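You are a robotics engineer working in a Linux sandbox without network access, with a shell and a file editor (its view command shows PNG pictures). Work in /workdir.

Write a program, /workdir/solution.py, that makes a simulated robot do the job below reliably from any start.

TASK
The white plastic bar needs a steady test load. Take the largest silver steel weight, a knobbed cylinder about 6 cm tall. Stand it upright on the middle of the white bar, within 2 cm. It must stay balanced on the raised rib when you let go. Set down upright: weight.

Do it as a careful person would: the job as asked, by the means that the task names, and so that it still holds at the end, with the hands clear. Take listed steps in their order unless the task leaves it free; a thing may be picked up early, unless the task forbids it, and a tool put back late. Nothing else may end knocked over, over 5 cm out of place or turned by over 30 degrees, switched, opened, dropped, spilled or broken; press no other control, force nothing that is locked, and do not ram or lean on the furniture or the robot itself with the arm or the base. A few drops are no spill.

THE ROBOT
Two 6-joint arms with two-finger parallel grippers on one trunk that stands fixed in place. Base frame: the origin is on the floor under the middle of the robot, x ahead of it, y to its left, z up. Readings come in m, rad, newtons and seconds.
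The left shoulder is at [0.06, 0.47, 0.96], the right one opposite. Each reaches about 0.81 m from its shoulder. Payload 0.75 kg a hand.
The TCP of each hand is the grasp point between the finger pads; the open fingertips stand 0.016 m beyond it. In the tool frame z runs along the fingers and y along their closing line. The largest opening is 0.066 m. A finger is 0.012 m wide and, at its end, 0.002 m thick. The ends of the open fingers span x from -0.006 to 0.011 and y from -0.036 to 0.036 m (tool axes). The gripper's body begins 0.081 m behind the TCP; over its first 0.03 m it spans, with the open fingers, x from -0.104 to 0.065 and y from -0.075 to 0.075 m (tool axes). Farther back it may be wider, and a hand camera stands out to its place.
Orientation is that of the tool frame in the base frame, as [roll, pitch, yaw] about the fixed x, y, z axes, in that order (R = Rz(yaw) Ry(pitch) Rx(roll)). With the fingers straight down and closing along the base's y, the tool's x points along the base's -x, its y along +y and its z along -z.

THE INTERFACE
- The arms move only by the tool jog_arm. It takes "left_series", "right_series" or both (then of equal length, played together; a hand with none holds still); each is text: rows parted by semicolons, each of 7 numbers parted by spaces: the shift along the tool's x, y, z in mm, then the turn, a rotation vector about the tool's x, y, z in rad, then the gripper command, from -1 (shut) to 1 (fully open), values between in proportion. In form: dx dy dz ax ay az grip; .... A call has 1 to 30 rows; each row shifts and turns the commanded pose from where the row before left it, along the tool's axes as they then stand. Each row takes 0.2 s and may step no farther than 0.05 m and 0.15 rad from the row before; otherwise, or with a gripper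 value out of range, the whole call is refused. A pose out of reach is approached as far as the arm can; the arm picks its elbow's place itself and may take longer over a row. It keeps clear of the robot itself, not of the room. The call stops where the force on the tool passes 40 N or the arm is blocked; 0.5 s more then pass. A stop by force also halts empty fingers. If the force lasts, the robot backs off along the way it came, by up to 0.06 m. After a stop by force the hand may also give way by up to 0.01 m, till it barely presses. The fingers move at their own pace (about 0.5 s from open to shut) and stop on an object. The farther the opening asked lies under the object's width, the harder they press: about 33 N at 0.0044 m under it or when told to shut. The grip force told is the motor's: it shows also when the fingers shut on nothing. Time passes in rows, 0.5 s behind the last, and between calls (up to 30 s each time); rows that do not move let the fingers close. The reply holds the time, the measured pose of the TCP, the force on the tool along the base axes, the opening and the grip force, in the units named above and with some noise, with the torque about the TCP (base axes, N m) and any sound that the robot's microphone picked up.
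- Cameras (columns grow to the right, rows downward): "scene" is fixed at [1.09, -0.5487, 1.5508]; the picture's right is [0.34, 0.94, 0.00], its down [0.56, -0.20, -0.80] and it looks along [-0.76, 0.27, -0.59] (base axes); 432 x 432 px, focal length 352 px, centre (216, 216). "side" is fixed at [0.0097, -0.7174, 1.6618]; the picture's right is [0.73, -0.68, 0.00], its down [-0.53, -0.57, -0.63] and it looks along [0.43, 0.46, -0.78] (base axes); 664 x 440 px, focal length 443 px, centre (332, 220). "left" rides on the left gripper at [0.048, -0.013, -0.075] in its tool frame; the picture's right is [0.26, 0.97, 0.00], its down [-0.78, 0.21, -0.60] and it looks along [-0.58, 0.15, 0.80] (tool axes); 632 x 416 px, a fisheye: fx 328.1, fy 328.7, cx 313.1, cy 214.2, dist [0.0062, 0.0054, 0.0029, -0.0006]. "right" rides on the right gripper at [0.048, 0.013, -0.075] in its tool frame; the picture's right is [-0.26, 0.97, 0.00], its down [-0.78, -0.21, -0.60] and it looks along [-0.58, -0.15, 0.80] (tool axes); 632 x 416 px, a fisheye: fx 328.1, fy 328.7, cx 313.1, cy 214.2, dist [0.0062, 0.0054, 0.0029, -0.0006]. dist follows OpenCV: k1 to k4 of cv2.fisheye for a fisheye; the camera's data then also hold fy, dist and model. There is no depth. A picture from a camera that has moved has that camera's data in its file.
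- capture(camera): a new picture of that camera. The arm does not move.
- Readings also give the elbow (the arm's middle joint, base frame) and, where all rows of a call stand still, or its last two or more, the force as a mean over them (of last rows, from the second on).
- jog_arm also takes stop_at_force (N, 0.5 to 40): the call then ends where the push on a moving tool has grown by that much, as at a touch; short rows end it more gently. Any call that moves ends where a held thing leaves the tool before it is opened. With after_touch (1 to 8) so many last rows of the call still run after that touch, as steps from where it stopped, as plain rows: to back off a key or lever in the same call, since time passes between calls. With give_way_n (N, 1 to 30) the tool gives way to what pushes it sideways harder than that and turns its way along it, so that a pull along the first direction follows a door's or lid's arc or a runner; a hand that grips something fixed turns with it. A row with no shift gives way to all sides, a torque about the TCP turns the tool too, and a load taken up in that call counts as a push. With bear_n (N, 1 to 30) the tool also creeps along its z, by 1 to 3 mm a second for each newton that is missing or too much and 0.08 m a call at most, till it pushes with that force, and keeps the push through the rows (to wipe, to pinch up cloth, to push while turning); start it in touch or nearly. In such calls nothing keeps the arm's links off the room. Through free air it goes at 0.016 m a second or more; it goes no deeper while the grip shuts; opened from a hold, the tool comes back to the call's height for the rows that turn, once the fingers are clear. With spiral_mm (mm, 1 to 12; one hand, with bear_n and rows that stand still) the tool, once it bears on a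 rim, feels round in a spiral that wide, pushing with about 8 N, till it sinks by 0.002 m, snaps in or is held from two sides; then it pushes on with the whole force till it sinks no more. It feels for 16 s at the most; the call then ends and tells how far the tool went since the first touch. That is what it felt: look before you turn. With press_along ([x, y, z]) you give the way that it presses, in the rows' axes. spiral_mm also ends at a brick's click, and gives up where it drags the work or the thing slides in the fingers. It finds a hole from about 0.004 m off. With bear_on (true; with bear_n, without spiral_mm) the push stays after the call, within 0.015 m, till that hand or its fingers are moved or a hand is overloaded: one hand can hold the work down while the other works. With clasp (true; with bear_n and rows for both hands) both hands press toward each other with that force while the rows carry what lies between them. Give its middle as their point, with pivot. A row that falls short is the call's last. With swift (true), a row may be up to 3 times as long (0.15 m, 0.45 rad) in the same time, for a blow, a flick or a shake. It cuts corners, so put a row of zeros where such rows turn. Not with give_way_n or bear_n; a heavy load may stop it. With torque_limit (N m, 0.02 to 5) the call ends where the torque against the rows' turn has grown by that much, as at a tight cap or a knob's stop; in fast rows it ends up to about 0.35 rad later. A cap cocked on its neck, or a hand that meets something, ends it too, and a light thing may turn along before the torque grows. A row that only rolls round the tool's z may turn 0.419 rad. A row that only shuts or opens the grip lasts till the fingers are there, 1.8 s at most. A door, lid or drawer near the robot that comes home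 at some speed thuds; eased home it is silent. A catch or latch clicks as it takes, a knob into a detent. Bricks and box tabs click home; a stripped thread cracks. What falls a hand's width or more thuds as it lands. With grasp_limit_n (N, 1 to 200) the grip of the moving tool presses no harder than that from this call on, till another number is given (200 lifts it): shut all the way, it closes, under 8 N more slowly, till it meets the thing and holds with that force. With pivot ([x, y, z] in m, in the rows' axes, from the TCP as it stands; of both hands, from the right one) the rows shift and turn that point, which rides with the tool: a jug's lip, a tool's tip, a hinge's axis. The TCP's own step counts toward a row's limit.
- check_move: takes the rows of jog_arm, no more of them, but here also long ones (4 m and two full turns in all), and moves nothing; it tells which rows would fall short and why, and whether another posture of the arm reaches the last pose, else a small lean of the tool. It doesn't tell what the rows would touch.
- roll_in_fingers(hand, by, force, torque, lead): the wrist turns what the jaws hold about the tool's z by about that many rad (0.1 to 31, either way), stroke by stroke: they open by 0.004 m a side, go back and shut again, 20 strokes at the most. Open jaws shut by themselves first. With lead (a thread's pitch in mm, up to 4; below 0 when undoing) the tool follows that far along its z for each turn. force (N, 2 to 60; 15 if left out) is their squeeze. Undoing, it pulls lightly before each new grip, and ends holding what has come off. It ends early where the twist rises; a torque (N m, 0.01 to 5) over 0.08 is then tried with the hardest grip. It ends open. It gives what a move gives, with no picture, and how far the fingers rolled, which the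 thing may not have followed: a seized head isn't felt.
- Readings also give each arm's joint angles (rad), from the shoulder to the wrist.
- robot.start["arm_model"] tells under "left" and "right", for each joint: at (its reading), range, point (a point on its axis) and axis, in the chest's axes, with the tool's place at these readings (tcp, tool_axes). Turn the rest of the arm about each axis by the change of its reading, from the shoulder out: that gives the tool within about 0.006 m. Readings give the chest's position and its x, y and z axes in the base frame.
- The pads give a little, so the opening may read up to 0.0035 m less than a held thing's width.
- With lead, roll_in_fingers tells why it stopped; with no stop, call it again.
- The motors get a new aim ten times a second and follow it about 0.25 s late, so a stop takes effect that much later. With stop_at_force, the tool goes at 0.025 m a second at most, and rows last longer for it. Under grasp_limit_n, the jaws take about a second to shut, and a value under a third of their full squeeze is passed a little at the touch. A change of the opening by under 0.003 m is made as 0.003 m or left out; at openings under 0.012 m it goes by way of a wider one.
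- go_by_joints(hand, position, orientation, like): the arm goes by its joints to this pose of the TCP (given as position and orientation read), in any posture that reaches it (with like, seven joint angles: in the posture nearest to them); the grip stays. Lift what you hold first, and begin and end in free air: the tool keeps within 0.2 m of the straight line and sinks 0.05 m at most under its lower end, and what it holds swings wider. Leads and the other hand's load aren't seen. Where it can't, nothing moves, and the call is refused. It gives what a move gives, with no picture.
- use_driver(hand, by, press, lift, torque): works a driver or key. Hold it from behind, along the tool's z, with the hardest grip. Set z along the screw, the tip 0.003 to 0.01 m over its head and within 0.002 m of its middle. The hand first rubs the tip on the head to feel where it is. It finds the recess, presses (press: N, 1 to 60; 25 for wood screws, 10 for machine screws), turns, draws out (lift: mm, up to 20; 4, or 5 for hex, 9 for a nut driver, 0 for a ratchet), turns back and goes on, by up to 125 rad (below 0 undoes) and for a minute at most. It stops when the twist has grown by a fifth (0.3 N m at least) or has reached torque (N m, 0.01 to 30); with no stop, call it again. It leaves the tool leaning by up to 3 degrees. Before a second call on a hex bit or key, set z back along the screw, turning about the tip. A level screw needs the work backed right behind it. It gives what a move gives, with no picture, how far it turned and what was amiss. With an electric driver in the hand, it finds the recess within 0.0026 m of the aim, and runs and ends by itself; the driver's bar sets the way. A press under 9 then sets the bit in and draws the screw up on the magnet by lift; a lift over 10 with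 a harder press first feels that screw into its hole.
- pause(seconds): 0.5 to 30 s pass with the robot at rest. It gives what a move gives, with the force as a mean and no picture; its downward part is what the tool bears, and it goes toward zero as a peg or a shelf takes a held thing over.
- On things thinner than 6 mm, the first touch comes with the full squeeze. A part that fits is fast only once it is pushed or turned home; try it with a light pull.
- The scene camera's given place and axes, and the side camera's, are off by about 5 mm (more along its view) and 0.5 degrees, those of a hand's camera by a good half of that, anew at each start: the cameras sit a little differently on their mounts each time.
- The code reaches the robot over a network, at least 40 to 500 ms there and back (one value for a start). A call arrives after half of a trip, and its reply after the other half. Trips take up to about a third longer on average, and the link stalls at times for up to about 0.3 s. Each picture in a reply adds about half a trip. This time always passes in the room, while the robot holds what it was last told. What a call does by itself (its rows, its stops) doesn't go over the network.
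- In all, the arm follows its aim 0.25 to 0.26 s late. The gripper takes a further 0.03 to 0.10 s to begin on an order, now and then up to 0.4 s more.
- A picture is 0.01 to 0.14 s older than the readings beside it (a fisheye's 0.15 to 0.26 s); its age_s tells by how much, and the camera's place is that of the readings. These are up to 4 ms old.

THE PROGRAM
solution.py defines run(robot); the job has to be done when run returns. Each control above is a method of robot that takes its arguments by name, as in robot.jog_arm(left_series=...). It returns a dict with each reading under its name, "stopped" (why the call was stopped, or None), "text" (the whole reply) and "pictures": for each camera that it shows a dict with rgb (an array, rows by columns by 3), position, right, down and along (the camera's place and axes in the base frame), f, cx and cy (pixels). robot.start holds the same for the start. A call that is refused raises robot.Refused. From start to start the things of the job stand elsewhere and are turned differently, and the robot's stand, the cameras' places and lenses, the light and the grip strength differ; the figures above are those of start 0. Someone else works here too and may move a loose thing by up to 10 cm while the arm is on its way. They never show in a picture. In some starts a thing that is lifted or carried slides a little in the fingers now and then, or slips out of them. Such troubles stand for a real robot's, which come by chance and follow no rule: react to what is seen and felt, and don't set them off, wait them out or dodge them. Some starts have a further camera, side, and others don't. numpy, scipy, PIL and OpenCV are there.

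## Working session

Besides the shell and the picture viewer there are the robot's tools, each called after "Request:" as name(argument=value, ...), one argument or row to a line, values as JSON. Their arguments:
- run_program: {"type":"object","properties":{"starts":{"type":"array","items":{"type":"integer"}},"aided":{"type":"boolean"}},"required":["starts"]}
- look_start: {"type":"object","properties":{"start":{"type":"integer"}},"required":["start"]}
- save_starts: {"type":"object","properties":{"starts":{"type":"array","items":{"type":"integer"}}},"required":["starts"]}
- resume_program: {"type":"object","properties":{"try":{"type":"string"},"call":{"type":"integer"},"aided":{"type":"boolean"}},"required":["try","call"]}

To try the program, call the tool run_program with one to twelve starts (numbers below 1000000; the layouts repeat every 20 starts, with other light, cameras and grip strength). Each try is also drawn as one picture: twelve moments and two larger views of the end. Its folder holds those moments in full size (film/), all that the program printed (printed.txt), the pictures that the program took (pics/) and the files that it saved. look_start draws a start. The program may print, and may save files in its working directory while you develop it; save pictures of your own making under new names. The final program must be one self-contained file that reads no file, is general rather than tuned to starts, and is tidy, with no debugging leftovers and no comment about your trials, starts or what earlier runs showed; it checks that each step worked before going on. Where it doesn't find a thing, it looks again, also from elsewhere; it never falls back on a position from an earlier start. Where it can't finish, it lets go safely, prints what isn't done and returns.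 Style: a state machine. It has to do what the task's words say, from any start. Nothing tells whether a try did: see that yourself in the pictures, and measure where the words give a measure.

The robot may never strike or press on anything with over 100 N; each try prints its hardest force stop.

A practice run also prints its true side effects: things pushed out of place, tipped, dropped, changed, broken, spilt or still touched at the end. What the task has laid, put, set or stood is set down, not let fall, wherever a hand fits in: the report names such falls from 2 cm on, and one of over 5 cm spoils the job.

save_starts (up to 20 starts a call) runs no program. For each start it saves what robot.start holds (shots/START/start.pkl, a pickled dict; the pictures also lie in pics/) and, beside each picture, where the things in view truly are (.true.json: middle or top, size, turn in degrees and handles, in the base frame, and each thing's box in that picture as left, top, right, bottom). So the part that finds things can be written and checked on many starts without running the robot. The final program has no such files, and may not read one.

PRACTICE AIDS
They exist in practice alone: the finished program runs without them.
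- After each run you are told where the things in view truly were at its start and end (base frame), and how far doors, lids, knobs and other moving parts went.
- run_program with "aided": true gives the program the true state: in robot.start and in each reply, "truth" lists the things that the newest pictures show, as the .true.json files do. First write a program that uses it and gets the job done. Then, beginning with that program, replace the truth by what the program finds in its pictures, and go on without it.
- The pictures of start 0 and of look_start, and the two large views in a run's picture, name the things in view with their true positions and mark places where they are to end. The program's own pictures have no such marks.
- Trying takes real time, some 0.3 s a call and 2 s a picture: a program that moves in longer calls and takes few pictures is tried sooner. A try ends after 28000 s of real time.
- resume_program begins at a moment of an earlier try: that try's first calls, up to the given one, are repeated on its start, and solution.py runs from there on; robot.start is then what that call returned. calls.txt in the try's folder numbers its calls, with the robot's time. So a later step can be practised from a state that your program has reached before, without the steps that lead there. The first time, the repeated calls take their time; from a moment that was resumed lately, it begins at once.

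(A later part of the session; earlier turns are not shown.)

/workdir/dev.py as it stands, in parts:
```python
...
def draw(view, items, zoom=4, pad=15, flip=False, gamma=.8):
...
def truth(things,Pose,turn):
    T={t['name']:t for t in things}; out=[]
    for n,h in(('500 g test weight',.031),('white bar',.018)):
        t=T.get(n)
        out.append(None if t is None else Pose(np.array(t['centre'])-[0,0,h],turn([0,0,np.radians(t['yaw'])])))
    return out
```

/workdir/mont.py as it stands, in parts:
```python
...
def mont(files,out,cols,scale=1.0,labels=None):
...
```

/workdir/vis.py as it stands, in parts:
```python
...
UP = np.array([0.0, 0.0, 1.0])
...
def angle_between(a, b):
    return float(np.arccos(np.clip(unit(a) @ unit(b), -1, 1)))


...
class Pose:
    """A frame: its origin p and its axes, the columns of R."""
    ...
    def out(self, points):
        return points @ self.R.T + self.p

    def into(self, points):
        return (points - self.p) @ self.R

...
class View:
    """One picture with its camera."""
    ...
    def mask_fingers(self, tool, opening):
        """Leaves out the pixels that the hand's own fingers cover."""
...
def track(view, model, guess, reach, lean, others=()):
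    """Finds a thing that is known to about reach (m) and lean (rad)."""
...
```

View /workdir/v/d2.png

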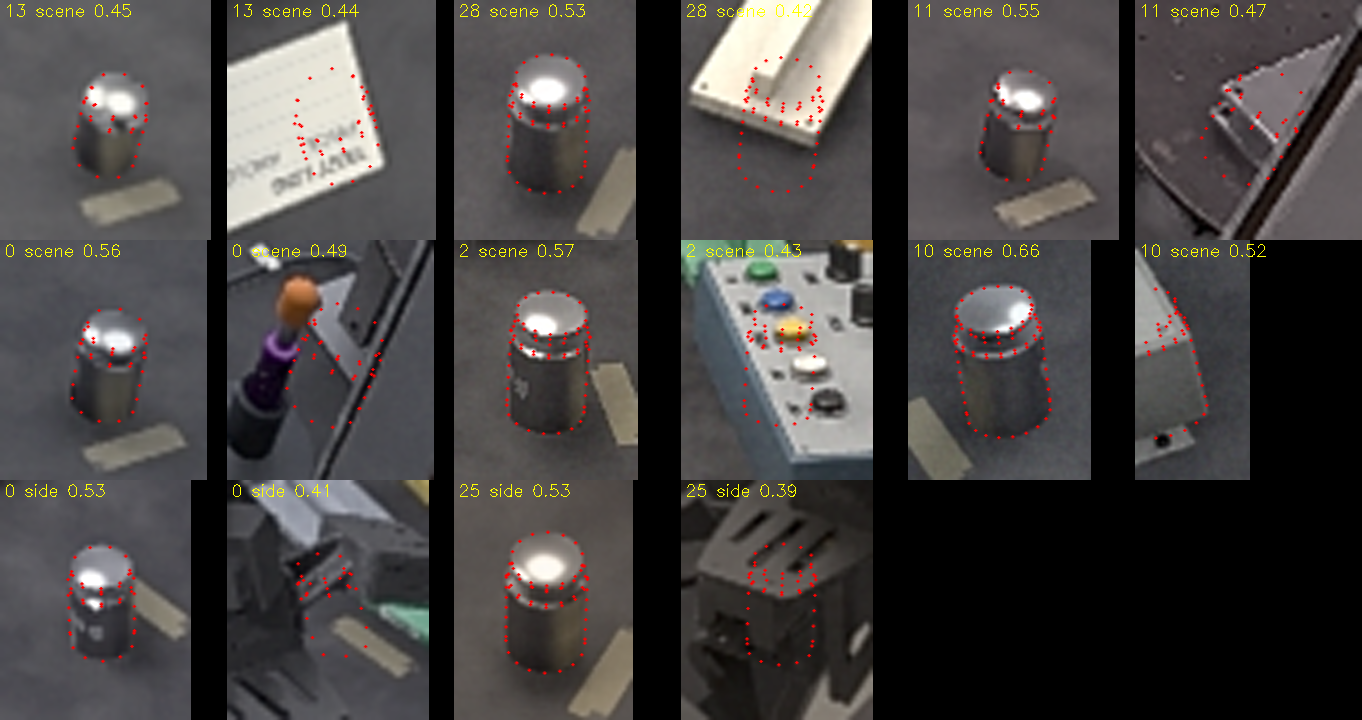

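```bash
cd /workdir && export OMP_NUM_THREADS=1 && python3 - <<'E'
import pickle,numpy as np
st=pickle.load(open('shots/1/start.pkl','rb'))
print([k for k in st])
for h in('left','right'):
    m=st['arm_model'][h]; print(h,type(m)); 
    print(m if not isinstance(m,dict) else '\n'.join(f'{k}: {v}' for k,v in m.items()))
print({k:v for k,v in st['pictures']['right'].items() if k!='rgb'})
E
cat runs/005_start18/out.txt | head -70
```

```text
['stopped', 'text', 'clock', 'left_position', 'left_orientation', 'left_contact_force', 'left_ft_torque', 'left_grip_width', 'left_grip_force', 'left_joint angles', 'left_elbow', 'right_position', 'right_orientation', 'right_contact_force', 'right_ft_torque', 'right_grip_width', 'right_grip_force', 'right_joint angles', 'right_elbow', 'chest position', 'chest axes', 'pictures', 'arm_model']
left <class 'dict'>
at: [0.92241, 0.37699, 0.0, 1.21073, 0.00279, 1.56626, 0.91892]
range: [[-3.05433, 3.05433], [-1.81514, 1.22173], [0.0, 0.0], [0.03491, 3.10669], [-3.05433, 3.05433], [-1.8326, 2.19911], [-3.05433, 3.05433]]
point: [[0.06, 0.47, -0.0481], [0.06, 0.47, 0.0], [0.06, 0.47, 0.0], [0.1601, 0.3379, 0.257], [0.2809, 0.1785, 0.2537], [0.3413, 0.0988, 0.252], [0.3403, 0.0996, 0.1472]]
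axis: [[0.0, 0.0, -1.0], [0.797, 0.6039, 0.0], [0.0, 0.0, 0.0], [0.797, 0.6039, 0.0], [-0.6039, 0.7969, 0.0168], [0.797, 0.604, -0.0028], [0.0097, -0.0081, 0.9999]]
slides: [False, False, False, False, False, False, False]
tcp: [0.3394, 0.1004, 0.0522]
tool_axes: [[-1.0, 0.0025, 0.0089], [0.0026, 1.0, 0.0081], [-0.0089, 0.0081, -0.9999]]
right <class 'dict'>
at: [0.88925, 0.20246, 0.0, 1.29294, -0.00244, 1.65719, 0.8875]
range: [[-3.05433, 3.05433], [-1.81514, 1.22173], [0.0, 0.0], [0.03491, 3.10669], [-3.05433, 3.05433], [-1.8326, 2.19911], [-3.05433, 3.05433]]
point: [[0.06, -0.47, -0.048], [0.06, -0.47, 0.0], [0.06, -0.47, 0.0], [0.1348, -0.3779, 0.2819], [0.2604, -0.223, 0.297], [0.3232, -0.1455, 0.3045], [0.3227, -0.1466, 0.1998]]
axis: [[0.0, 0.0, 1.0], [-0.7766, 0.63, 0.0], [0.0, 0.0, 0.0], [-0.7766, 0.63, 0.0], [0.6282, 0.7744, 0.0754], [-0.7764, 0.6302, -0.0024], [-0.0051, -0.01, -0.9999]]
slides: [False, False, False, False, False, False, False]
tcp: [0.3223, -0.1476, 0.1048]
tool_axes: [[-1.0, -0.0006, 0.0043], [-0.0007, 1.0, -0.01], [-0.0043, -0.01, -0.9999]]
{'position': array([ 0.2743, -0.134 ,  1.1397]), 'right': array([ 0.2558,  0.9666, -0.0116]), 'down': array([ 0.7779, -0.1987,  0.5962]), 'along': array([ 0.574 , -0.1615, -0.8028]), 'f': 328.1, 'cx': 313.1, 'cy': 214.2, 'fy': 328.7, 'dist': array([ 0.0062,  0.0054,  0.0029, -0.0006]), 'model': 'fisheye', 'age_s': 0.195}
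park     dcmd [  19.1 -375.7   67.8] err [-0.3 -1.3 -9.3] rot [0.9 1.3 0.2] w 0.0659 0.1  2.8
survey   dcmd [ 121.4 -160.9  -36.7] err [-4.7  1.   0.6] rot [0.5 0.5 0.5] w 0.0659 0.1  5.7
     truth w [ 0.43  -0.02   0.831] 0 w-b [ -20. -200.  -37.] w-tcp [ 104.5 -140.  -169.6]
pre0     dcmd [ 70.  -0. -95.] err [0.7 0.6 5.6] rot [ 0.4 -0.6 -0. ] w 0.0659 0.1  8.0
     truth w [ 0.43  -0.02   0.831] 0 w-b [ -20. -200.  -37.] w-tcp [ 59.4 -79.6 -79.6]
pre1     dcmd [ 59.5  -0.4 -19.5] err [-2.5  0.7  0.4] rot [ 0.4 -0.   0.1] w 0.0659 0.0  9.9
     truth w [ 0.43  -0.02   0.831] 0 w-b [ -20. -200.  -37.] w-tcp [ 25.7 -34.5 -54.9]
pre2     dcmd [ 2.4 -0.2  3.3] err [-2.8  0.9  0.3] rot [ 0.4 -0.   0.2] w 0.0659 0.0  11.2
     truth w [ 0.43  -0.02   0.831] 0 w-b [ -20. -200.  -37.] w-tcp [ 24.5 -32.8 -58.1]
pre3     dcmd [ 18.8  -0.1 -24.3] err [-4.2  0.8 -1.2] rot [0.3 0.5 0.1] w 0.0659 0.0  12.7
     truth w [ 0.43  -0.02   0.831] 0 w-b [ -20. -200.  -37.] w-tcp [ 14.3 -18.8 -32.3]
pre4     dcmd [ 13.3   0.1 -16.6] err [-3.9  0.9 -2.2] rot [0.3 0.6 0.1] w 0.0659 0.2  14.2
     truth w [ 0.43  -0.02   0.831] 0 w-b [ -20. -200.  -37.] w-tcp [  5.9  -8.1 -14.7]
pre5     dcmd [ 10.   -0.1 -11. ] err [-3.6  0.9 -1.4] rot [0.3 0.3 0.1] w 0.0659 0.0  15.5
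     truth w [ 0.43  -0.02   0.831] 0 w-b [ -20. -200.  -37.] w-tcp [-0.2  0.3 -4.5]
pre6     dcmd [-0.3  0.  -0.4] err [-3.2  1.  -1.7] rot [0.3 0.3 0.1] w 0.0659 0.0  16.8
     truth w [ 0.43  -0.02   0.831] 0 w-b [ -20. -200.  -37.] w-tcp [-0.3  0.3 -3.8]
shut     dcmd [0. 0. 0.] err [-2.4  1.2 -0.9] rot [0.4 0.5 0. ] w 0.0378 26.1  18.8
     truth w [ 0.43  -0.02   0.831] 0 w-b [ -20. -200.  -37.] w-tcp [-1.   0.8 -4.6]
lift     dcmd [ 0.  0. 85.] err [ -8.3   1.2 -41.4] rot [ 0.4  4.4 -0. ] w 0.0376 25.5  21.6
     truth w [ 0.426 -0.015  0.876] 2 w-b [ -24. -195.    8.] w-tcp [-1.5  1.1 -4.1]
mid      dcmd [-71.4  93.8   0. ] err [ -2.6   0.8 -25.5] rot [0.4 3.4 0.1] w 0.0376 25.8  24.4
     truth w [0.443 0.097 0.891] 1 w-b [ -7. -83.  23.] w-tcp [-1.6  1.1 -5. ]
over     dcmd [-44.1  70.7   0. ] err [ -3.3  -0.7 -22.2] rot [ 0.3  3.  -0.1] w 0.0376 25.6  26.6
     truth w [0.448 0.179 0.895] 1 w-b [-2. -1. 27.] w-tcp [-1.8  1.  -4.3]
down0    dcmd [  0.8   1.6 -10.8] err [ -2.7  -0.9 -12.1] rot [ 0.3  1.9 -0.3] w 0.0376 26.0  27.9
     truth w [0.45  0.179 0.894] 0 w-b [ 0. -1. 26.] w-tcp [-1.8  0.8 -4.6]
down1    dcmd [ -0.5   0.6 -10.4] err [-0.1 -0.7 -3. ] rot [ 0.2  0.6 -0.1] w 0.0376 26.0  29.3
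     truth w [0.453 0.179 0.893] 2 w-b [ 3. -1. 25.] w-tcp [-1.   1.4 -4.3]
down2    dcmd [ -2.4  -0.8 -10. ] err [-0.9  0.   0.9] rot [0.2 0.4 0.1] w 0.0376 26.1  30.6
     truth w [0.45  0.18  0.886] 2 w-b [ 0.  0. 18.] w-tcp [-1.4  0.5 -5.2]
down3    dcmd [ 0.   0.  -7.2] err [-0.8 -0.2 -0.2] rot [ 0.1  0.5 -0.1] w 0.0376 25.8  31.9
     truth w [0.45  0.181 0.878] 2 w-b [ 0.  1. 10.] w-tcp [-1.3  1.7 -4.9]
down4    dcmd [ 0.5 -0.6 -4. ] err [-0.8  0.7  0.3] rot [0.1 0.4 0. ] w 0.0376 26.0  33.2
     truth w [0.451 0.18  0.874] 2 w-b [1. 0. 6.] w-tcp [-0.9  0.8 -5.4]
down5    dcmd [-0.6 -0.5 -3. ] err [-0.6  1.   0.6] rot [0.1 0.4 0.1] w 0.0376 26.5  34.5
     truth w [0.45  0.181 0.872] 2 w-b [0. 1. 4.] w-tcp [-1.4  1.7 -4.7]
down6    dcmd [ 0.5 -0.6 -3. ] err [-0.8  1.2  1.1] rot [0.2 0.4 0.2] w 0.0376 26.0  35.8
     truth w [0.45  0.18  0.869] 2 w-b [0. 0. 1.] w-tcp [-1.4  1.2 -5.2]
down7    dcmd [ 0.  0. -3.] err [-0.3  0.9  3.2] rot [0.2 0.2 0.2] w 0.0376 25.8  37.1
     truth w [0.451 0.179 0.868] 2 w-b [ 1. -1.  0.] w-tcp [-0.6  0.8 -5.3]
set      dcmd [ 0.  0. -4.] err [1.4 1.  6.4] rot [ 0.2 -0.4  0.2] w 0.0378 26.2  38.4
     truth w [0.452 0.178 0.868] 1 w-b [ 2. -2.  0.] w-tcp [-1.   0.7 -4.5]
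loose    dcmd [0. 0. 0.] err [1.5 0.7 5.6] rot [ 0.3 -0.5  0.1] w 0.0427 0.1  40.7
     truth w [0.452 0.178 0.868] 0 w-b [ 2. -2.  0.] w-tcp [-0.9  1.  -3.7]
open     dcmd [0. 0. 0.] err [1.2 0.7 4.5] rot [ 0.3 -0.3  0.1] w 0.0658 0.1  42.6
     truth w [0.452 0.178 0.868] 0 w-b [ 2. -2.  0.] w-tcp [-0.7  0.8 -2.6]
back     dcmd [-70.   0.  50.] err [ 0.7  0.8 -5.7] rot [0.3 0.7 0.1] w 0.0658 0.0  45.5
     truth w [0.452 0.178 0.868] 0 w-b [ 2. -2.  0.] w-tcp [ 55.7 -41.5 -42.4]
```

```bash
cd /workdir && export OMP_NUM_THREADS=1 && python3 - <<'E'
import pickle,numpy as np,glob
seen=set()
for f in sorted(glob.glob('runs/00[45]*/log.pkl')):
    L=pickle.load(open(f,'rb'))
    for tag,c,p,tr,rd,h in L:
        t=rd['text']
        if c!=h: continue
        if 'reach' in t or rd['stopped']:
            print(f,tag,rd['stopped'],'|',t[:420].replace('\n',' / '));print()
for f in ['runs/004_start2/log.pkl','runs/005_start18/log.pkl']:
    L=pickle.load(open(f,'rb'))
    print([(tag,np.round(rd[h+'_contact_force']).tolist()) for tag,c,p,tr,rd,h in L if c==h])
print(L[5][4]['text'])
E
head -12 runs/005_start18/calls.txt
```

```text
runs/004_start0/log.pkl pre None | clock: 10.8 / left_position: [0.5086, 0.3204, 1.0316] / left_orientation: [-3.138, 0.257, 1.94] / left_contact_force: [-9.8, 1.5, -1.9] / left_ft_torque: [0.15, -0.03, 0.03] / left_grip_width: 0.066 / left_grip_force: 0.1 / left_joint angles: [0.232, 0.29, 0.0, 1.3, 0.215, 1.41, -0.988] / left_elbow: [0.199, 0.4371, 1.23] / right_position: [0.4468, -0.1849, 0.9039] / right_orientation: [-3.123, 0.817, -2.484] / right_contact_force: [1.1, 

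runs/004_start0/log.pkl over None | clock: 24.7 / left_position: [0.5097, 0.3206, 1.0313] / left_orientation: [-3.138, 0.257, 1.943] / left_contact_force: [-4.2, -0.2, 0.9] / left_ft_torque: [0.04, -0.02, -0.01] / left_grip_width: 0.066 / left_grip_force: 0.0 / left_joint angles: [0.232, 0.293, 0.0, 1.297, 0.215, 1.41, -0.988] / left_elbow: [0.2001, 0.4371, 1.23] / right_position: [0.5289, 0.1072, 0.9023] / right_orientation: [-3.135, 0.806, -2.258] / right_contact_force: [

runs/004_start7/log.pkl lift stopped in row 10 (left hand): the force on the tool passed its limit at 40 N (the readings are from after the stop) (hand on the other arm); the commanded pose is now the measured one | clock: 18.2 / left_position: [0.4776, -0.0624, 0.8775] / left_orientation: [3.133, 0.454, 2.232] / left_contact_force: [12.0, -15.9, 3.0] / left_ft_torque: [0.31, 0.23, -0.01] / left_grip_width: 0.0 / left_grip_force: 0.0 / left_joint angles: [0.908, 1.044, 0.0, 0.536, -0.009, 1.11, 0.003] / left_elbow: [0.2379, 0.242, 1.0601] / right_position: [0.4596, -0.1106, 1.0472] / right_orientation: [-3.126, 0.285, -1.939] / right_contact_force: [

runs/005_start0/log.pkl lift None | clock: 21.4 / left_position: [0.3595, 0.4711, 1.0755] / left_orientation: [-3.124, -0.012, 3.14] / left_contact_force: [2.5, 0.1, -1.4] / left_ft_torque: [0.01, 0.0, 0.02] / left_grip_width: 0.066 / left_grip_force: 0.1 / left_joint angles: [-0.016, -0.188, 0.0, 1.728, 0.017, 1.616, -0.016] / left_elbow: [0.0621, 0.4699, 1.2661] / right_position: [0.5273, -0.1211, 0.8361] / right_orientation: [-3.122, 0.82, -2.473] / right_contact_force: 

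runs/005_start0/log.pkl over stopped in row 7 (right hand): the force on the tool passed its limit at 40 N (the readings are from after the stop); the commanded pose is now the measured one | clock: 26.6 / left_position: [0.3594, 0.4714, 1.0761] / left_orientation: [-3.124, -0.01, 3.14] / left_contact_force: [5.5, -0.3, 3.9] / left_ft_torque: [0.01, 0.38, 0.0] / left_grip_width: 0.066 / left_grip_force: 0.0 / left_joint angles: [-0.016, -0.188, 0.0, 1.726, 0.017, 1.616, -0.016] / left_elbow: [0.0621, 0.4699, 1.2661] / right_position: [0.5469, 0.0834, 0.8452] / right_orientation: [-3.129, 0.831, -2.272] / right_contact_force: [

runs/005_start11/log.pkl pre5 stopped in row 2 (left hand): the force on the tool passed its limit at 40 N (the readings are from after the stop); the commanded pose is now the measured one | clock: 16.7 / left_position: [0.5846, -0.0995, 0.8509] / left_orientation: [-3.13, 1.215, 2.328] / left_contact_force: [9.3, -11.3, -0.2] / left_ft_torque: [0.24, 0.33, 0.09] / left_grip_width: 0.0659 / left_grip_force: 0.0 / left_joint angles: [0.827, 1.204, 0.0, 0.677, -0.026, 0.045, 0.03] / left_elbow: [0.2641, 0.248, 1.0118] / left hand out of reach, approached as far as the arm can: row 1 (row 1: joint 2 at its end (1 is at the s

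runs/005_start11/log.pkl lift stopped in row 8 (left hand): the force on the tool passed its limit at 40 N (the readings are from after the stop); the commanded pose is now the measured one | clock: 21.6 / left_position: [0.5806, -0.095, 0.8541] / left_orientation: [-3.128, 1.159, 2.335] / left_contact_force: [2.0, -3.3, 1.5] / left_ft_torque: [0.25, 0.35, 0.07] / left_grip_width: 0.0346 / left_grip_force: 23.9 / left_joint angles: [0.827, 1.164, 0.0, 0.712, -0.049, 0.108, 0.056] / left_elbow: [0.262, 0.25, 1.024] / right_position: [0.3607, -0.4698, 1.0753] / right_orientation: [-3.133, -0.01, -3.14] / right_contact_force: [1.

runs/005_start11/log.pkl mid None | clock: 22.6 / left_position: [0.5761, -0.0797, 0.8542] / left_orientation: [-3.138, 1.171, 2.328] / left_contact_force: [16.7, -23.2, -3.8] / left_ft_torque: [0.27, 0.07, -0.07] / left_grip_width: 0.0344 / left_grip_force: 24.0 / left_joint angles: [0.817, 1.086, 0.0, 0.88, -0.054, 0.005, 0.054] / left_elbow: [0.2611, 0.256, 1.047] / left hand out of reach, approached as far as the arm can: row 2 (row 2: the arm can't take that pose f

runs/005_start7/log.pkl mid stopped in row 3 (left hand): the force on the tool passed its limit at 40 N (the readings are from after the stop); the commanded pose is now the measured one | clock: 23.6 / left_position: [0.476, -0.0584, 0.8674] / left_orientation: [3.14, 0.44, 2.237] / left_contact_force: [-20.5, 25.4, -5.0] / left_ft_torque: [-0.25, -0.19, -0.01] / left_grip_width: 0.0375 / left_grip_force: 28.7 / left_joint angles: [0.904, 1.03, 0.0, 0.59, -0.003, 1.082, 0.002] / left_elbow: [0.238, 0.2441, 1.0631] / right_position: [0.3594, -0.471, 1.0766] / right_orientation: [3.126, -0.009, 3.138] / right_contact_force: 

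runs/005_start7/log.pkl over stopped in row 3 (left hand): the force on the tool passed its limit at 40 N (the readings are from after the stop); the commanded pose is now the measured one | clock: 25.1 / left_position: [0.4738, -0.0406, 0.8335] / left_orientation: [3.142, 0.384, 2.26] / left_contact_force: [-20.4, 26.7, -3.2] / left_ft_torque: [-0.2, -0.25, 0.0] / left_grip_width: 0.0375 / left_grip_force: 28.6 / left_joint angles: [0.892, 1.018, 0.0, 0.716, -0.005, 1.026, 0.01] / left_elbow: [0.24, 0.247, 1.067] / right_position: [0.3594, -0.4711, 1.0765] / right_orientation: [3.126, -0.011, 3.138] / right_contact_force: [-

[('survey', [10.0, 10.0, 3.0]), ('pre', [2.0, 1.0, 6.0]), ('pre2', [-8.0, -9.0, 3.0]), ('at', [-11.0, -8.0, 2.0]), ('shut', [-6.0, -6.0, 3.0]), ('lift', [-1.0, 1.0, -16.0]), ('mid', [-15.0, -18.0, -6.0]), ('over', [-21.0, -31.0, -9.0]), ('down0', [8.0, 10.0, 1.0]), ('down1', [9.0, 12.0, -0.0]), ('down2', [-6.0, -8.0, -2.0]), ('down3', [5.0, 6.0, 2.0]), ('down4', [3.0, 5.0, 2.0]), ('down5', [4.0, 6.0, 2.0]), ('down6', [3.0, 5.0, 3.0]), ('set', [-4.0, -5.0, 2.0]), ('loose', [6.0, 10.0, 4.0]), ('open', [-7.0, -10.0, 1.0]), ('back', [14.0, 20.0, -1.0])]
[('survey', [-9.0, 13.0, -4.0]), ('pre0', [3.0, -4.0, 7.0]), ('pre1', [-11.0, 16.0, -0.0]), ('pre2', [-12.0, 17.0, -1.0]), ('pre3', [-12.0, 15.0, 3.0]), ('pre4', [-11.0, 16.0, 4.0]), ('pre5', [-13.0, 17.0, 3.0]), ('pre6', [-13.0, 16.0, 3.0]), ('shut', [-14.0, 16.0, 2.0]), ('lift', [-0.0, 0.0, -16.0]), ('mid', [17.0, -17.0, -9.0]), ('over', [16.0, -14.0, -9.0]), ('down0', [10.0, -9.0, -4.0]), ('down1', [5.0, -4.0, 1.0]), ('down2', [3.0, -3.0, 2.0]), ('down3', [0.0, -2.0, 2.0]), ('down4', [3.0, -1.0, 3.0]), ('down5', [2.0, -2.0, 3.0]), ('down6', [3.0, -1.0, 3.0]), ('down7', [2.0, -1.0, 5.0]), ('set', [2.0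, -1.0, 8.0]), ('loose', [3.0, -1.0, 6.0]), ('open', [-2.0, 1.0, 5.0]), ('back', [12.0, -8.0, -5.0])]
clock: 14.2
left_position: [0.4241, -0.0119, 0.8457]
left_orientation: [3.135, 0.513, 2.215]
left_contact_force: [-11.1, 15.8, 4.4]
left_ft_torque: [0.4, 0.23, -0.01]
left_grip_width: 0.0659
left_grip_force: 0.2
left_joint angles: [0.927, 0.691, 0.0, 1.34, -0.012, 0.597, 0.009]
left_elbow: [0.203, 0.2799, 1.1529]
right_position: [0.3602, -0.4716, 1.0743]
right_orientation: [3.126, -0.016, -3.14]
right_contact_force: [4.4, 0.3, -2.8]
right_ft_torque: [-0.06, -0.17, 0.01]
right_grip_width: 0.0659
right_grip_force: 0.0
right_joint angles: [-0.016, -0.185, 0.0, 1.728, 0.016, 1.614, -0.017]
right_elbow: [0.0632, -0.4701, 1.2661]
left joints allow a turn about the tool's z of: [2.967, -2.967]
chest position: [-0.0001, 0.0001, 0.9601]
chest axes: [[1.0, 0.0, 0.0], [0.0, 1.0, 0.0], [0.0, 0.0, 1.0]]
1 2.8 s jog_arm
2 5.7 s jog_arm
3 5.8 s capture
4 8.0 s jog_arm
5 8.2 s capture
6 9.9 s jog_arm
7 10.1 s capture
8 11.2 s jog_arm
9 11.4 s capture
10 12.7 s jog_arm
11 12.9 s capture
12 14.2 s jog_arm
```

```bash
cd /workdir && export OMP_NUM_THREADS=1 && python3 - <<'E'
import pickle,numpy as np,glob
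for f in sorted(glob.glob('runs/00[45]*/log.pkl')):
    L=pickle.load(open(f,'rb'))
    for tag,c,p,tr,rd,h in L:
        if c!=h: continue
        for l in rd['text'].split('\n'):
            if 'reach' in l: print(f[5:16],tag,l)
E
cat > t1.py <<'E'
from vis import *; from dev import *
import sys,time
def toolpose(rd,h): return Pose(rd[h+'_position'],Rotation.from_euler('xyz',rd[h+'_orientation']).as_matrix())
for f in sys.argv[1:]:
    L=pickle.load(open(f'runs/{f}/log.pkl','rb')); ims=[];lab=[]
    for tag,c,p,tr,rd,h in L:
        if c!=h: continue
        w,b=truth(tr,Pose,turn); v=View(p); T=toolpose(rd,h); v.mask_fingers(T,rd[h+'_grip_width'])
        t0=time.time()
        if w is None: print(tag,'no w'); continue
        mw=track(v,Weight,w,0.02,0.06); s='%-7s w %.2f %.2f off %s tilt %.1f'%(tag,mw.score,mw.seen,((mw.pose.p-w.p)*1000).round(1),np.degrees(angle_between(mw.pose.axis,UP)))
        items=[(Weight,mw.pose,())]
        if b is not None:
            mb=track(v,Bar,b,0.02,0.06,[(Weight,mw.pose)])
            rel=mb.pose.into(mw.pose.out(np.array([0,0,.031]))); rt=b.into(w.p+[0,0,.031])
            s+=' | b %.2f %.2f tilt %.1f relerr %s reltilt %.1f'%(mb.score,mb.seen,np.degrees(angle_between(mb.pose.axis,UP)),((rel-rt)*1000).round(1),np.degrees(angle_between(mb.pose.axis,mw.pose.axis)))
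            items.append((Bar,mb.pose,[(Weight,mw.pose)]))
        print(s,'%.1fs'%(time.time()-t0))
        v.rgb[v.free==0]=v.rgb[v.free==0]*.6+[0,60,0]
        ims.append(draw(v,items,zoom=330,pad=40,flip=True)); lab.append(tag)
    mont(ims,f'v/t1_{f}.png',6,1,lab)
E
python3 t1.py 005_start18 004_start2
```

```text
004_start0/ pre right hand out of reach, approached as far as the arm can: row 6 (row 6: the arm can't take that pose from this posture; short by 0.011 m and 0.052 rad)
004_start0/ over right hand out of reach, approached as far as the arm can: row 5 (row 5: joint 2 at its end (1 is at the shoulder); short by 0.01 m and 0.0 rad)
005_start0/ lift right hand out of reach, approached as far as the arm can: row 4 (row 4: the arm can't take that pose from this posture; short by 0.01 m and 0.017 rad)
005_start11 pre5 left hand out of reach, approached as far as the arm can: row 1 (row 1: joint 2 at its end (1 is at the shoulder); short by 0.003 m and 0.0 rad)
005_start11 mid left hand out of reach, approached as far as the arm can: row 2 (row 2: the arm can't take that pose from this posture; short by 0.007 m and 0.017 rad)
survey  w 0.54 1.00 off [-0.5  3.8 -3.8] tilt 3.1 | b 0.77 1.00 tilt 2.0 relerr [ 2.3  3.8 -4.1] reltilt 2.8 0.5s
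pre0    w 0.55 1.00 off [-3.   3.2 -1.4] tilt 1.3 | b 0.80 0.56 tilt 2.1 relerr [-0.5  0.6  0.3] reltilt 1.1 0.6s
pre1    w 0.57 1.00 off [-1.8  3.5 -0.6] tilt 1.4 | b 0.00 0.16 tilt 0.4 relerr [-4.5  4.3 -2.6] reltilt 1.2 0.6s
pre2    w 0.60 1.00 off [-1.5  3.3  0.2] tilt 1.5 | b 0.00 0.15 tilt 0.7 relerr [-4.2  2.2 -4. ] reltilt 2.2 0.6s
pre3    w 0.52 1.00 off [-1.6  3.1 -0.6] tilt 1.4 | b 0.00 0.00 tilt 0.0 relerr [-2.5 -2.1 -0.6] reltilt 1.4 0.4s
pre4    w 0.58 1.00 off [-1.4  3.1 -0.2] tilt 1.5 | b 0.00 0.00 tilt 0.0 relerr [-2.5 -1.9 -0.2] reltilt 1.5 0.5s
pre5    w 0.56 1.00 off [-1.4  2.9 -0.2] tilt 1.6 | b 0.00 0.00 tilt 0.0 relerr [-2.1 -1.8 -0.2] reltilt 1.6 0.5s
pre6    w 0.54 1.00 off [-1.4  3.  -0.1] tilt 1.6 | b 0.00 0.00 tilt 0.0 relerr [-2.2 -1.9 -0.2] reltilt 1.6 0.5s
shut    w 0.54 0.73 off [-1.5  3.  -0.1] tilt 1.5 | b 0.00 0.00 tilt 0.0 relerr [-2.3 -1.9 -0.1] reltilt 1.5 0.4s
lift    w 0.57 0.72 off [-2.2  3.8  0.3] tilt 3.0 | b 0.00 0.00 tilt 0.0 relerr [-2.2 -1.8  0.2] reltilt 3.0 0.4s
mid     w 0.57 0.73 off [-2.2  2.8  0.9] tilt 2.2 | b 0.78 0.38 tilt 1.6 relerr [ 0.2  0.9 -0.1] reltilt 1.1 0.7s
over    w 0.57 0.72 off [-2.2  2.3  0.2] tilt 1.6 | b 0.64 0.61 tilt 1.6 relerr [ 0.1  0.9 -0.3] reltilt 0.5 0.7s
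down0   w 0.59 0.72 off [-1.4  2.1  0.1] tilt 1.3 | b 0.65 0.57 tilt 1.8 relerr [-0.4  1.2 -0.3] reltilt 0.8 0.7s
down1   w 0.56 0.72 off [-1.9  1.1 -0.1] tilt 1.8 | b 0.68 0.54 tilt 1.8 relerr [ 0.1  0.3 -0.4] reltilt 2.1 0.8s
down2   w 0.58 0.72 off [-1.1  1.7  0.6] tilt 1.8 | b 0.59 0.61 tilt 1.8 relerr [-0.4  1.2  0.3] reltilt 2.2 0.7s
down3   w 0.56 0.72 off [-1.3  0.8  0.5] tilt 1.8 | b 0.64 0.66 tilt 1.7 relerr [0.5 0.9 0.2] reltilt 2.1 0.7s
down4   w 0.55 0.72 off [-1.6  1.4  0.5] tilt 1.8 | b 0.61 0.67 tilt 1.6 relerr [-0.2  0.4  0.5] reltilt 2.0 0.7s
down5   w 0.54 0.72 off [-1.5  0.7  0.4] tilt 1.9 | b 0.61 0.68 tilt 1.6 relerr [0.5 0.9 0.1] reltilt 2.1 0.7s
down6   w 0.52 0.72 off [-1.5  1.3  0.7] tilt 1.7 | b 0.59 0.69 tilt 1.6 relerr [0.  1.  0.4] reltilt 1.9 0.7s
down7   w 0.52 0.72 off [-2.   1.4  0.8] tilt 1.9 | b 0.58 0.68 tilt 1.6 relerr [-0.4  0.1  0.4] reltilt 2.3 0.7s
set     w 0.54 0.73 off [-2.   1.9  0.1] tilt 1.4 | b 0.55 0.68 tilt 1.6 relerr [-0.1  0.9 -0.1] reltilt 0.4 0.7s
loose   w 0.53 0.89 off [-2.1  1.9 -0.3] tilt 1.7 | b 0.52 0.68 tilt 1.6 relerr [ 0.1  0.8 -0.3] reltilt 0.2 0.8s
open    w 0.56 1.00 off [-2.1  1.7  0. ] tilt 1.6 | b 0.51 0.69 tilt 1.6 relerr [ 0.2  0.8 -0.3] reltilt 0.0 0.8s
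back    w 0.55 1.00 off [-2.5  0.8 -1.4] tilt 1.6 | b 0.74 1.00 tilt 1.7 relerr [ 1.   2.  -1.3] reltilt 0.2 0.6s
survey  w 0.61 1.00 off [ -2.2 -10.8 -11.8] tilt 3.9 | b 0.05 0.58 tilt 1.6 relerr [-16.4 -11.5  -3.5] reltilt 4.3 0.5s
pre     w 0.65 1.00 off [-0.  -6.2 -9.3] tilt 4.4 | b 0.08 0.34 tilt 2.9 relerr [-11.  -19.2 -21.7] reltilt 5.8 0.5s
pre2    w 0.62 1.00 off [ 1.6 -5.6 -6.9] tilt 4.5 | b 0.00 0.12 tilt 0.5 relerr [ -0.6  -4.5 -10.4] reltilt 4.0 0.5s
at      w 0.56 0.99 off [ 4.2 -6.3 -4.4] tilt 4.6 | b 0.11 0.23 tilt 1.0 relerr [ -2.7 -35.9  -1.6] reltilt 4.9 0.6s
shut    w 0.58 0.86 off [ 3.2 -6.3 -4.8] tilt 4.4 | b 0.00 0.00 tilt 0.0 relerr [ 4.   2.7 -4.9] reltilt 4.4 0.4s
lift    w 0.68 0.84 off [ 3.6 -8.3 -4.7] tilt 5.2 | b 0.91 0.68 tilt 4.5 relerr [-1.8  0.3 -0. ] reltilt 1.1 0.6s
mid     w 0.68 0.84 off [ 6.4 -7.7 -5.3] tilt 4.3 | b 0.90 0.85 tilt 4.9 relerr [-0.7  0.9 -0.5] reltilt 1.0 0.6s
over    w 0.68 0.84 off [ 7.1 -7.8 -5.4] tilt 4.1 | b 0.66 0.42 tilt 5.4 relerr [0.6 0.5 0.2] reltilt 1.5 0.6s
down0   w 0.69 0.82 off [ 6.5 -8.1 -5.4] tilt 4.2 | b 0.63 0.54 tilt 5.3 relerr [0.1 0.5 1.4] reltilt 1.4 0.6s
down1   w 0.70 0.84 off [ 6.8 -7.5 -5.9] tilt 4.2 | b 0.41 0.57 tilt 4.2 relerr [-3.5 -3.5 19.1] reltilt 8.2 0.6s
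down2   w 0.69 0.84 off [ 6.3 -7.5 -5.3] tilt 4.1 | b 0.40 0.56 tilt 3.9 relerr [-2.9 -2.9 18.8] reltilt 7.5 0.6s
down3   w 0.68 0.84 off [ 7.1 -8.3 -5.5] tilt 4.1 | b 0.36 0.61 tilt 2.8 relerr [-0.3 -4.1 17.7] reltilt 6.8 0.7s
down4   w 0.65 0.84 off [ 6.3 -7.8 -5.9] tilt 4.0 | b 0.36 0.61 tilt 3.0 relerr [-0.9 -5.  17.1] reltilt 6.9 0.6s
down5   w 0.64 0.85 off [ 6.6 -7.1 -6. ] tilt 4.0 | b 0.79 0.69 tilt 5.1 relerr [-0.5  0.6 -0.1] reltilt 1.5 0.7s
down6   w 0.64 0.83 off [ 6.9 -7.6 -5.7] tilt 4.0 | b 0.41 0.66 tilt 2.8 relerr [-0.  -5.  15.9] reltilt 6.7 0.7s
set     w 0.64 0.84 off [ 6.  -8.4 -5.9] tilt 4.5 | b 0.73 0.69 tilt 5.0 relerr [0.  0.4 0. ] reltilt 0.8 0.7s
loose   w 0.64 0.90 off [ 6.  -8.5 -6. ] tilt 4.8 | b 0.75 0.67 tilt 4.9 relerr [-0.2 -0.1  0.1] reltilt 0.4 0.7s
open    w 0.63 1.00 off [ 6.1 -8.3 -5.9] tilt 4.8 | b 0.48 0.68 tilt 4.3 relerr [-0.9 -1.5  1.1] reltilt 0.8 0.7s
back    w 0.70 1.00 off [ 1.9 -8.  -9.7] tilt 4.5 | b 0.90 1.00 tilt 4.9 relerr [-0.5  0.4 -0.5] reltilt 0.5 0.5s
```

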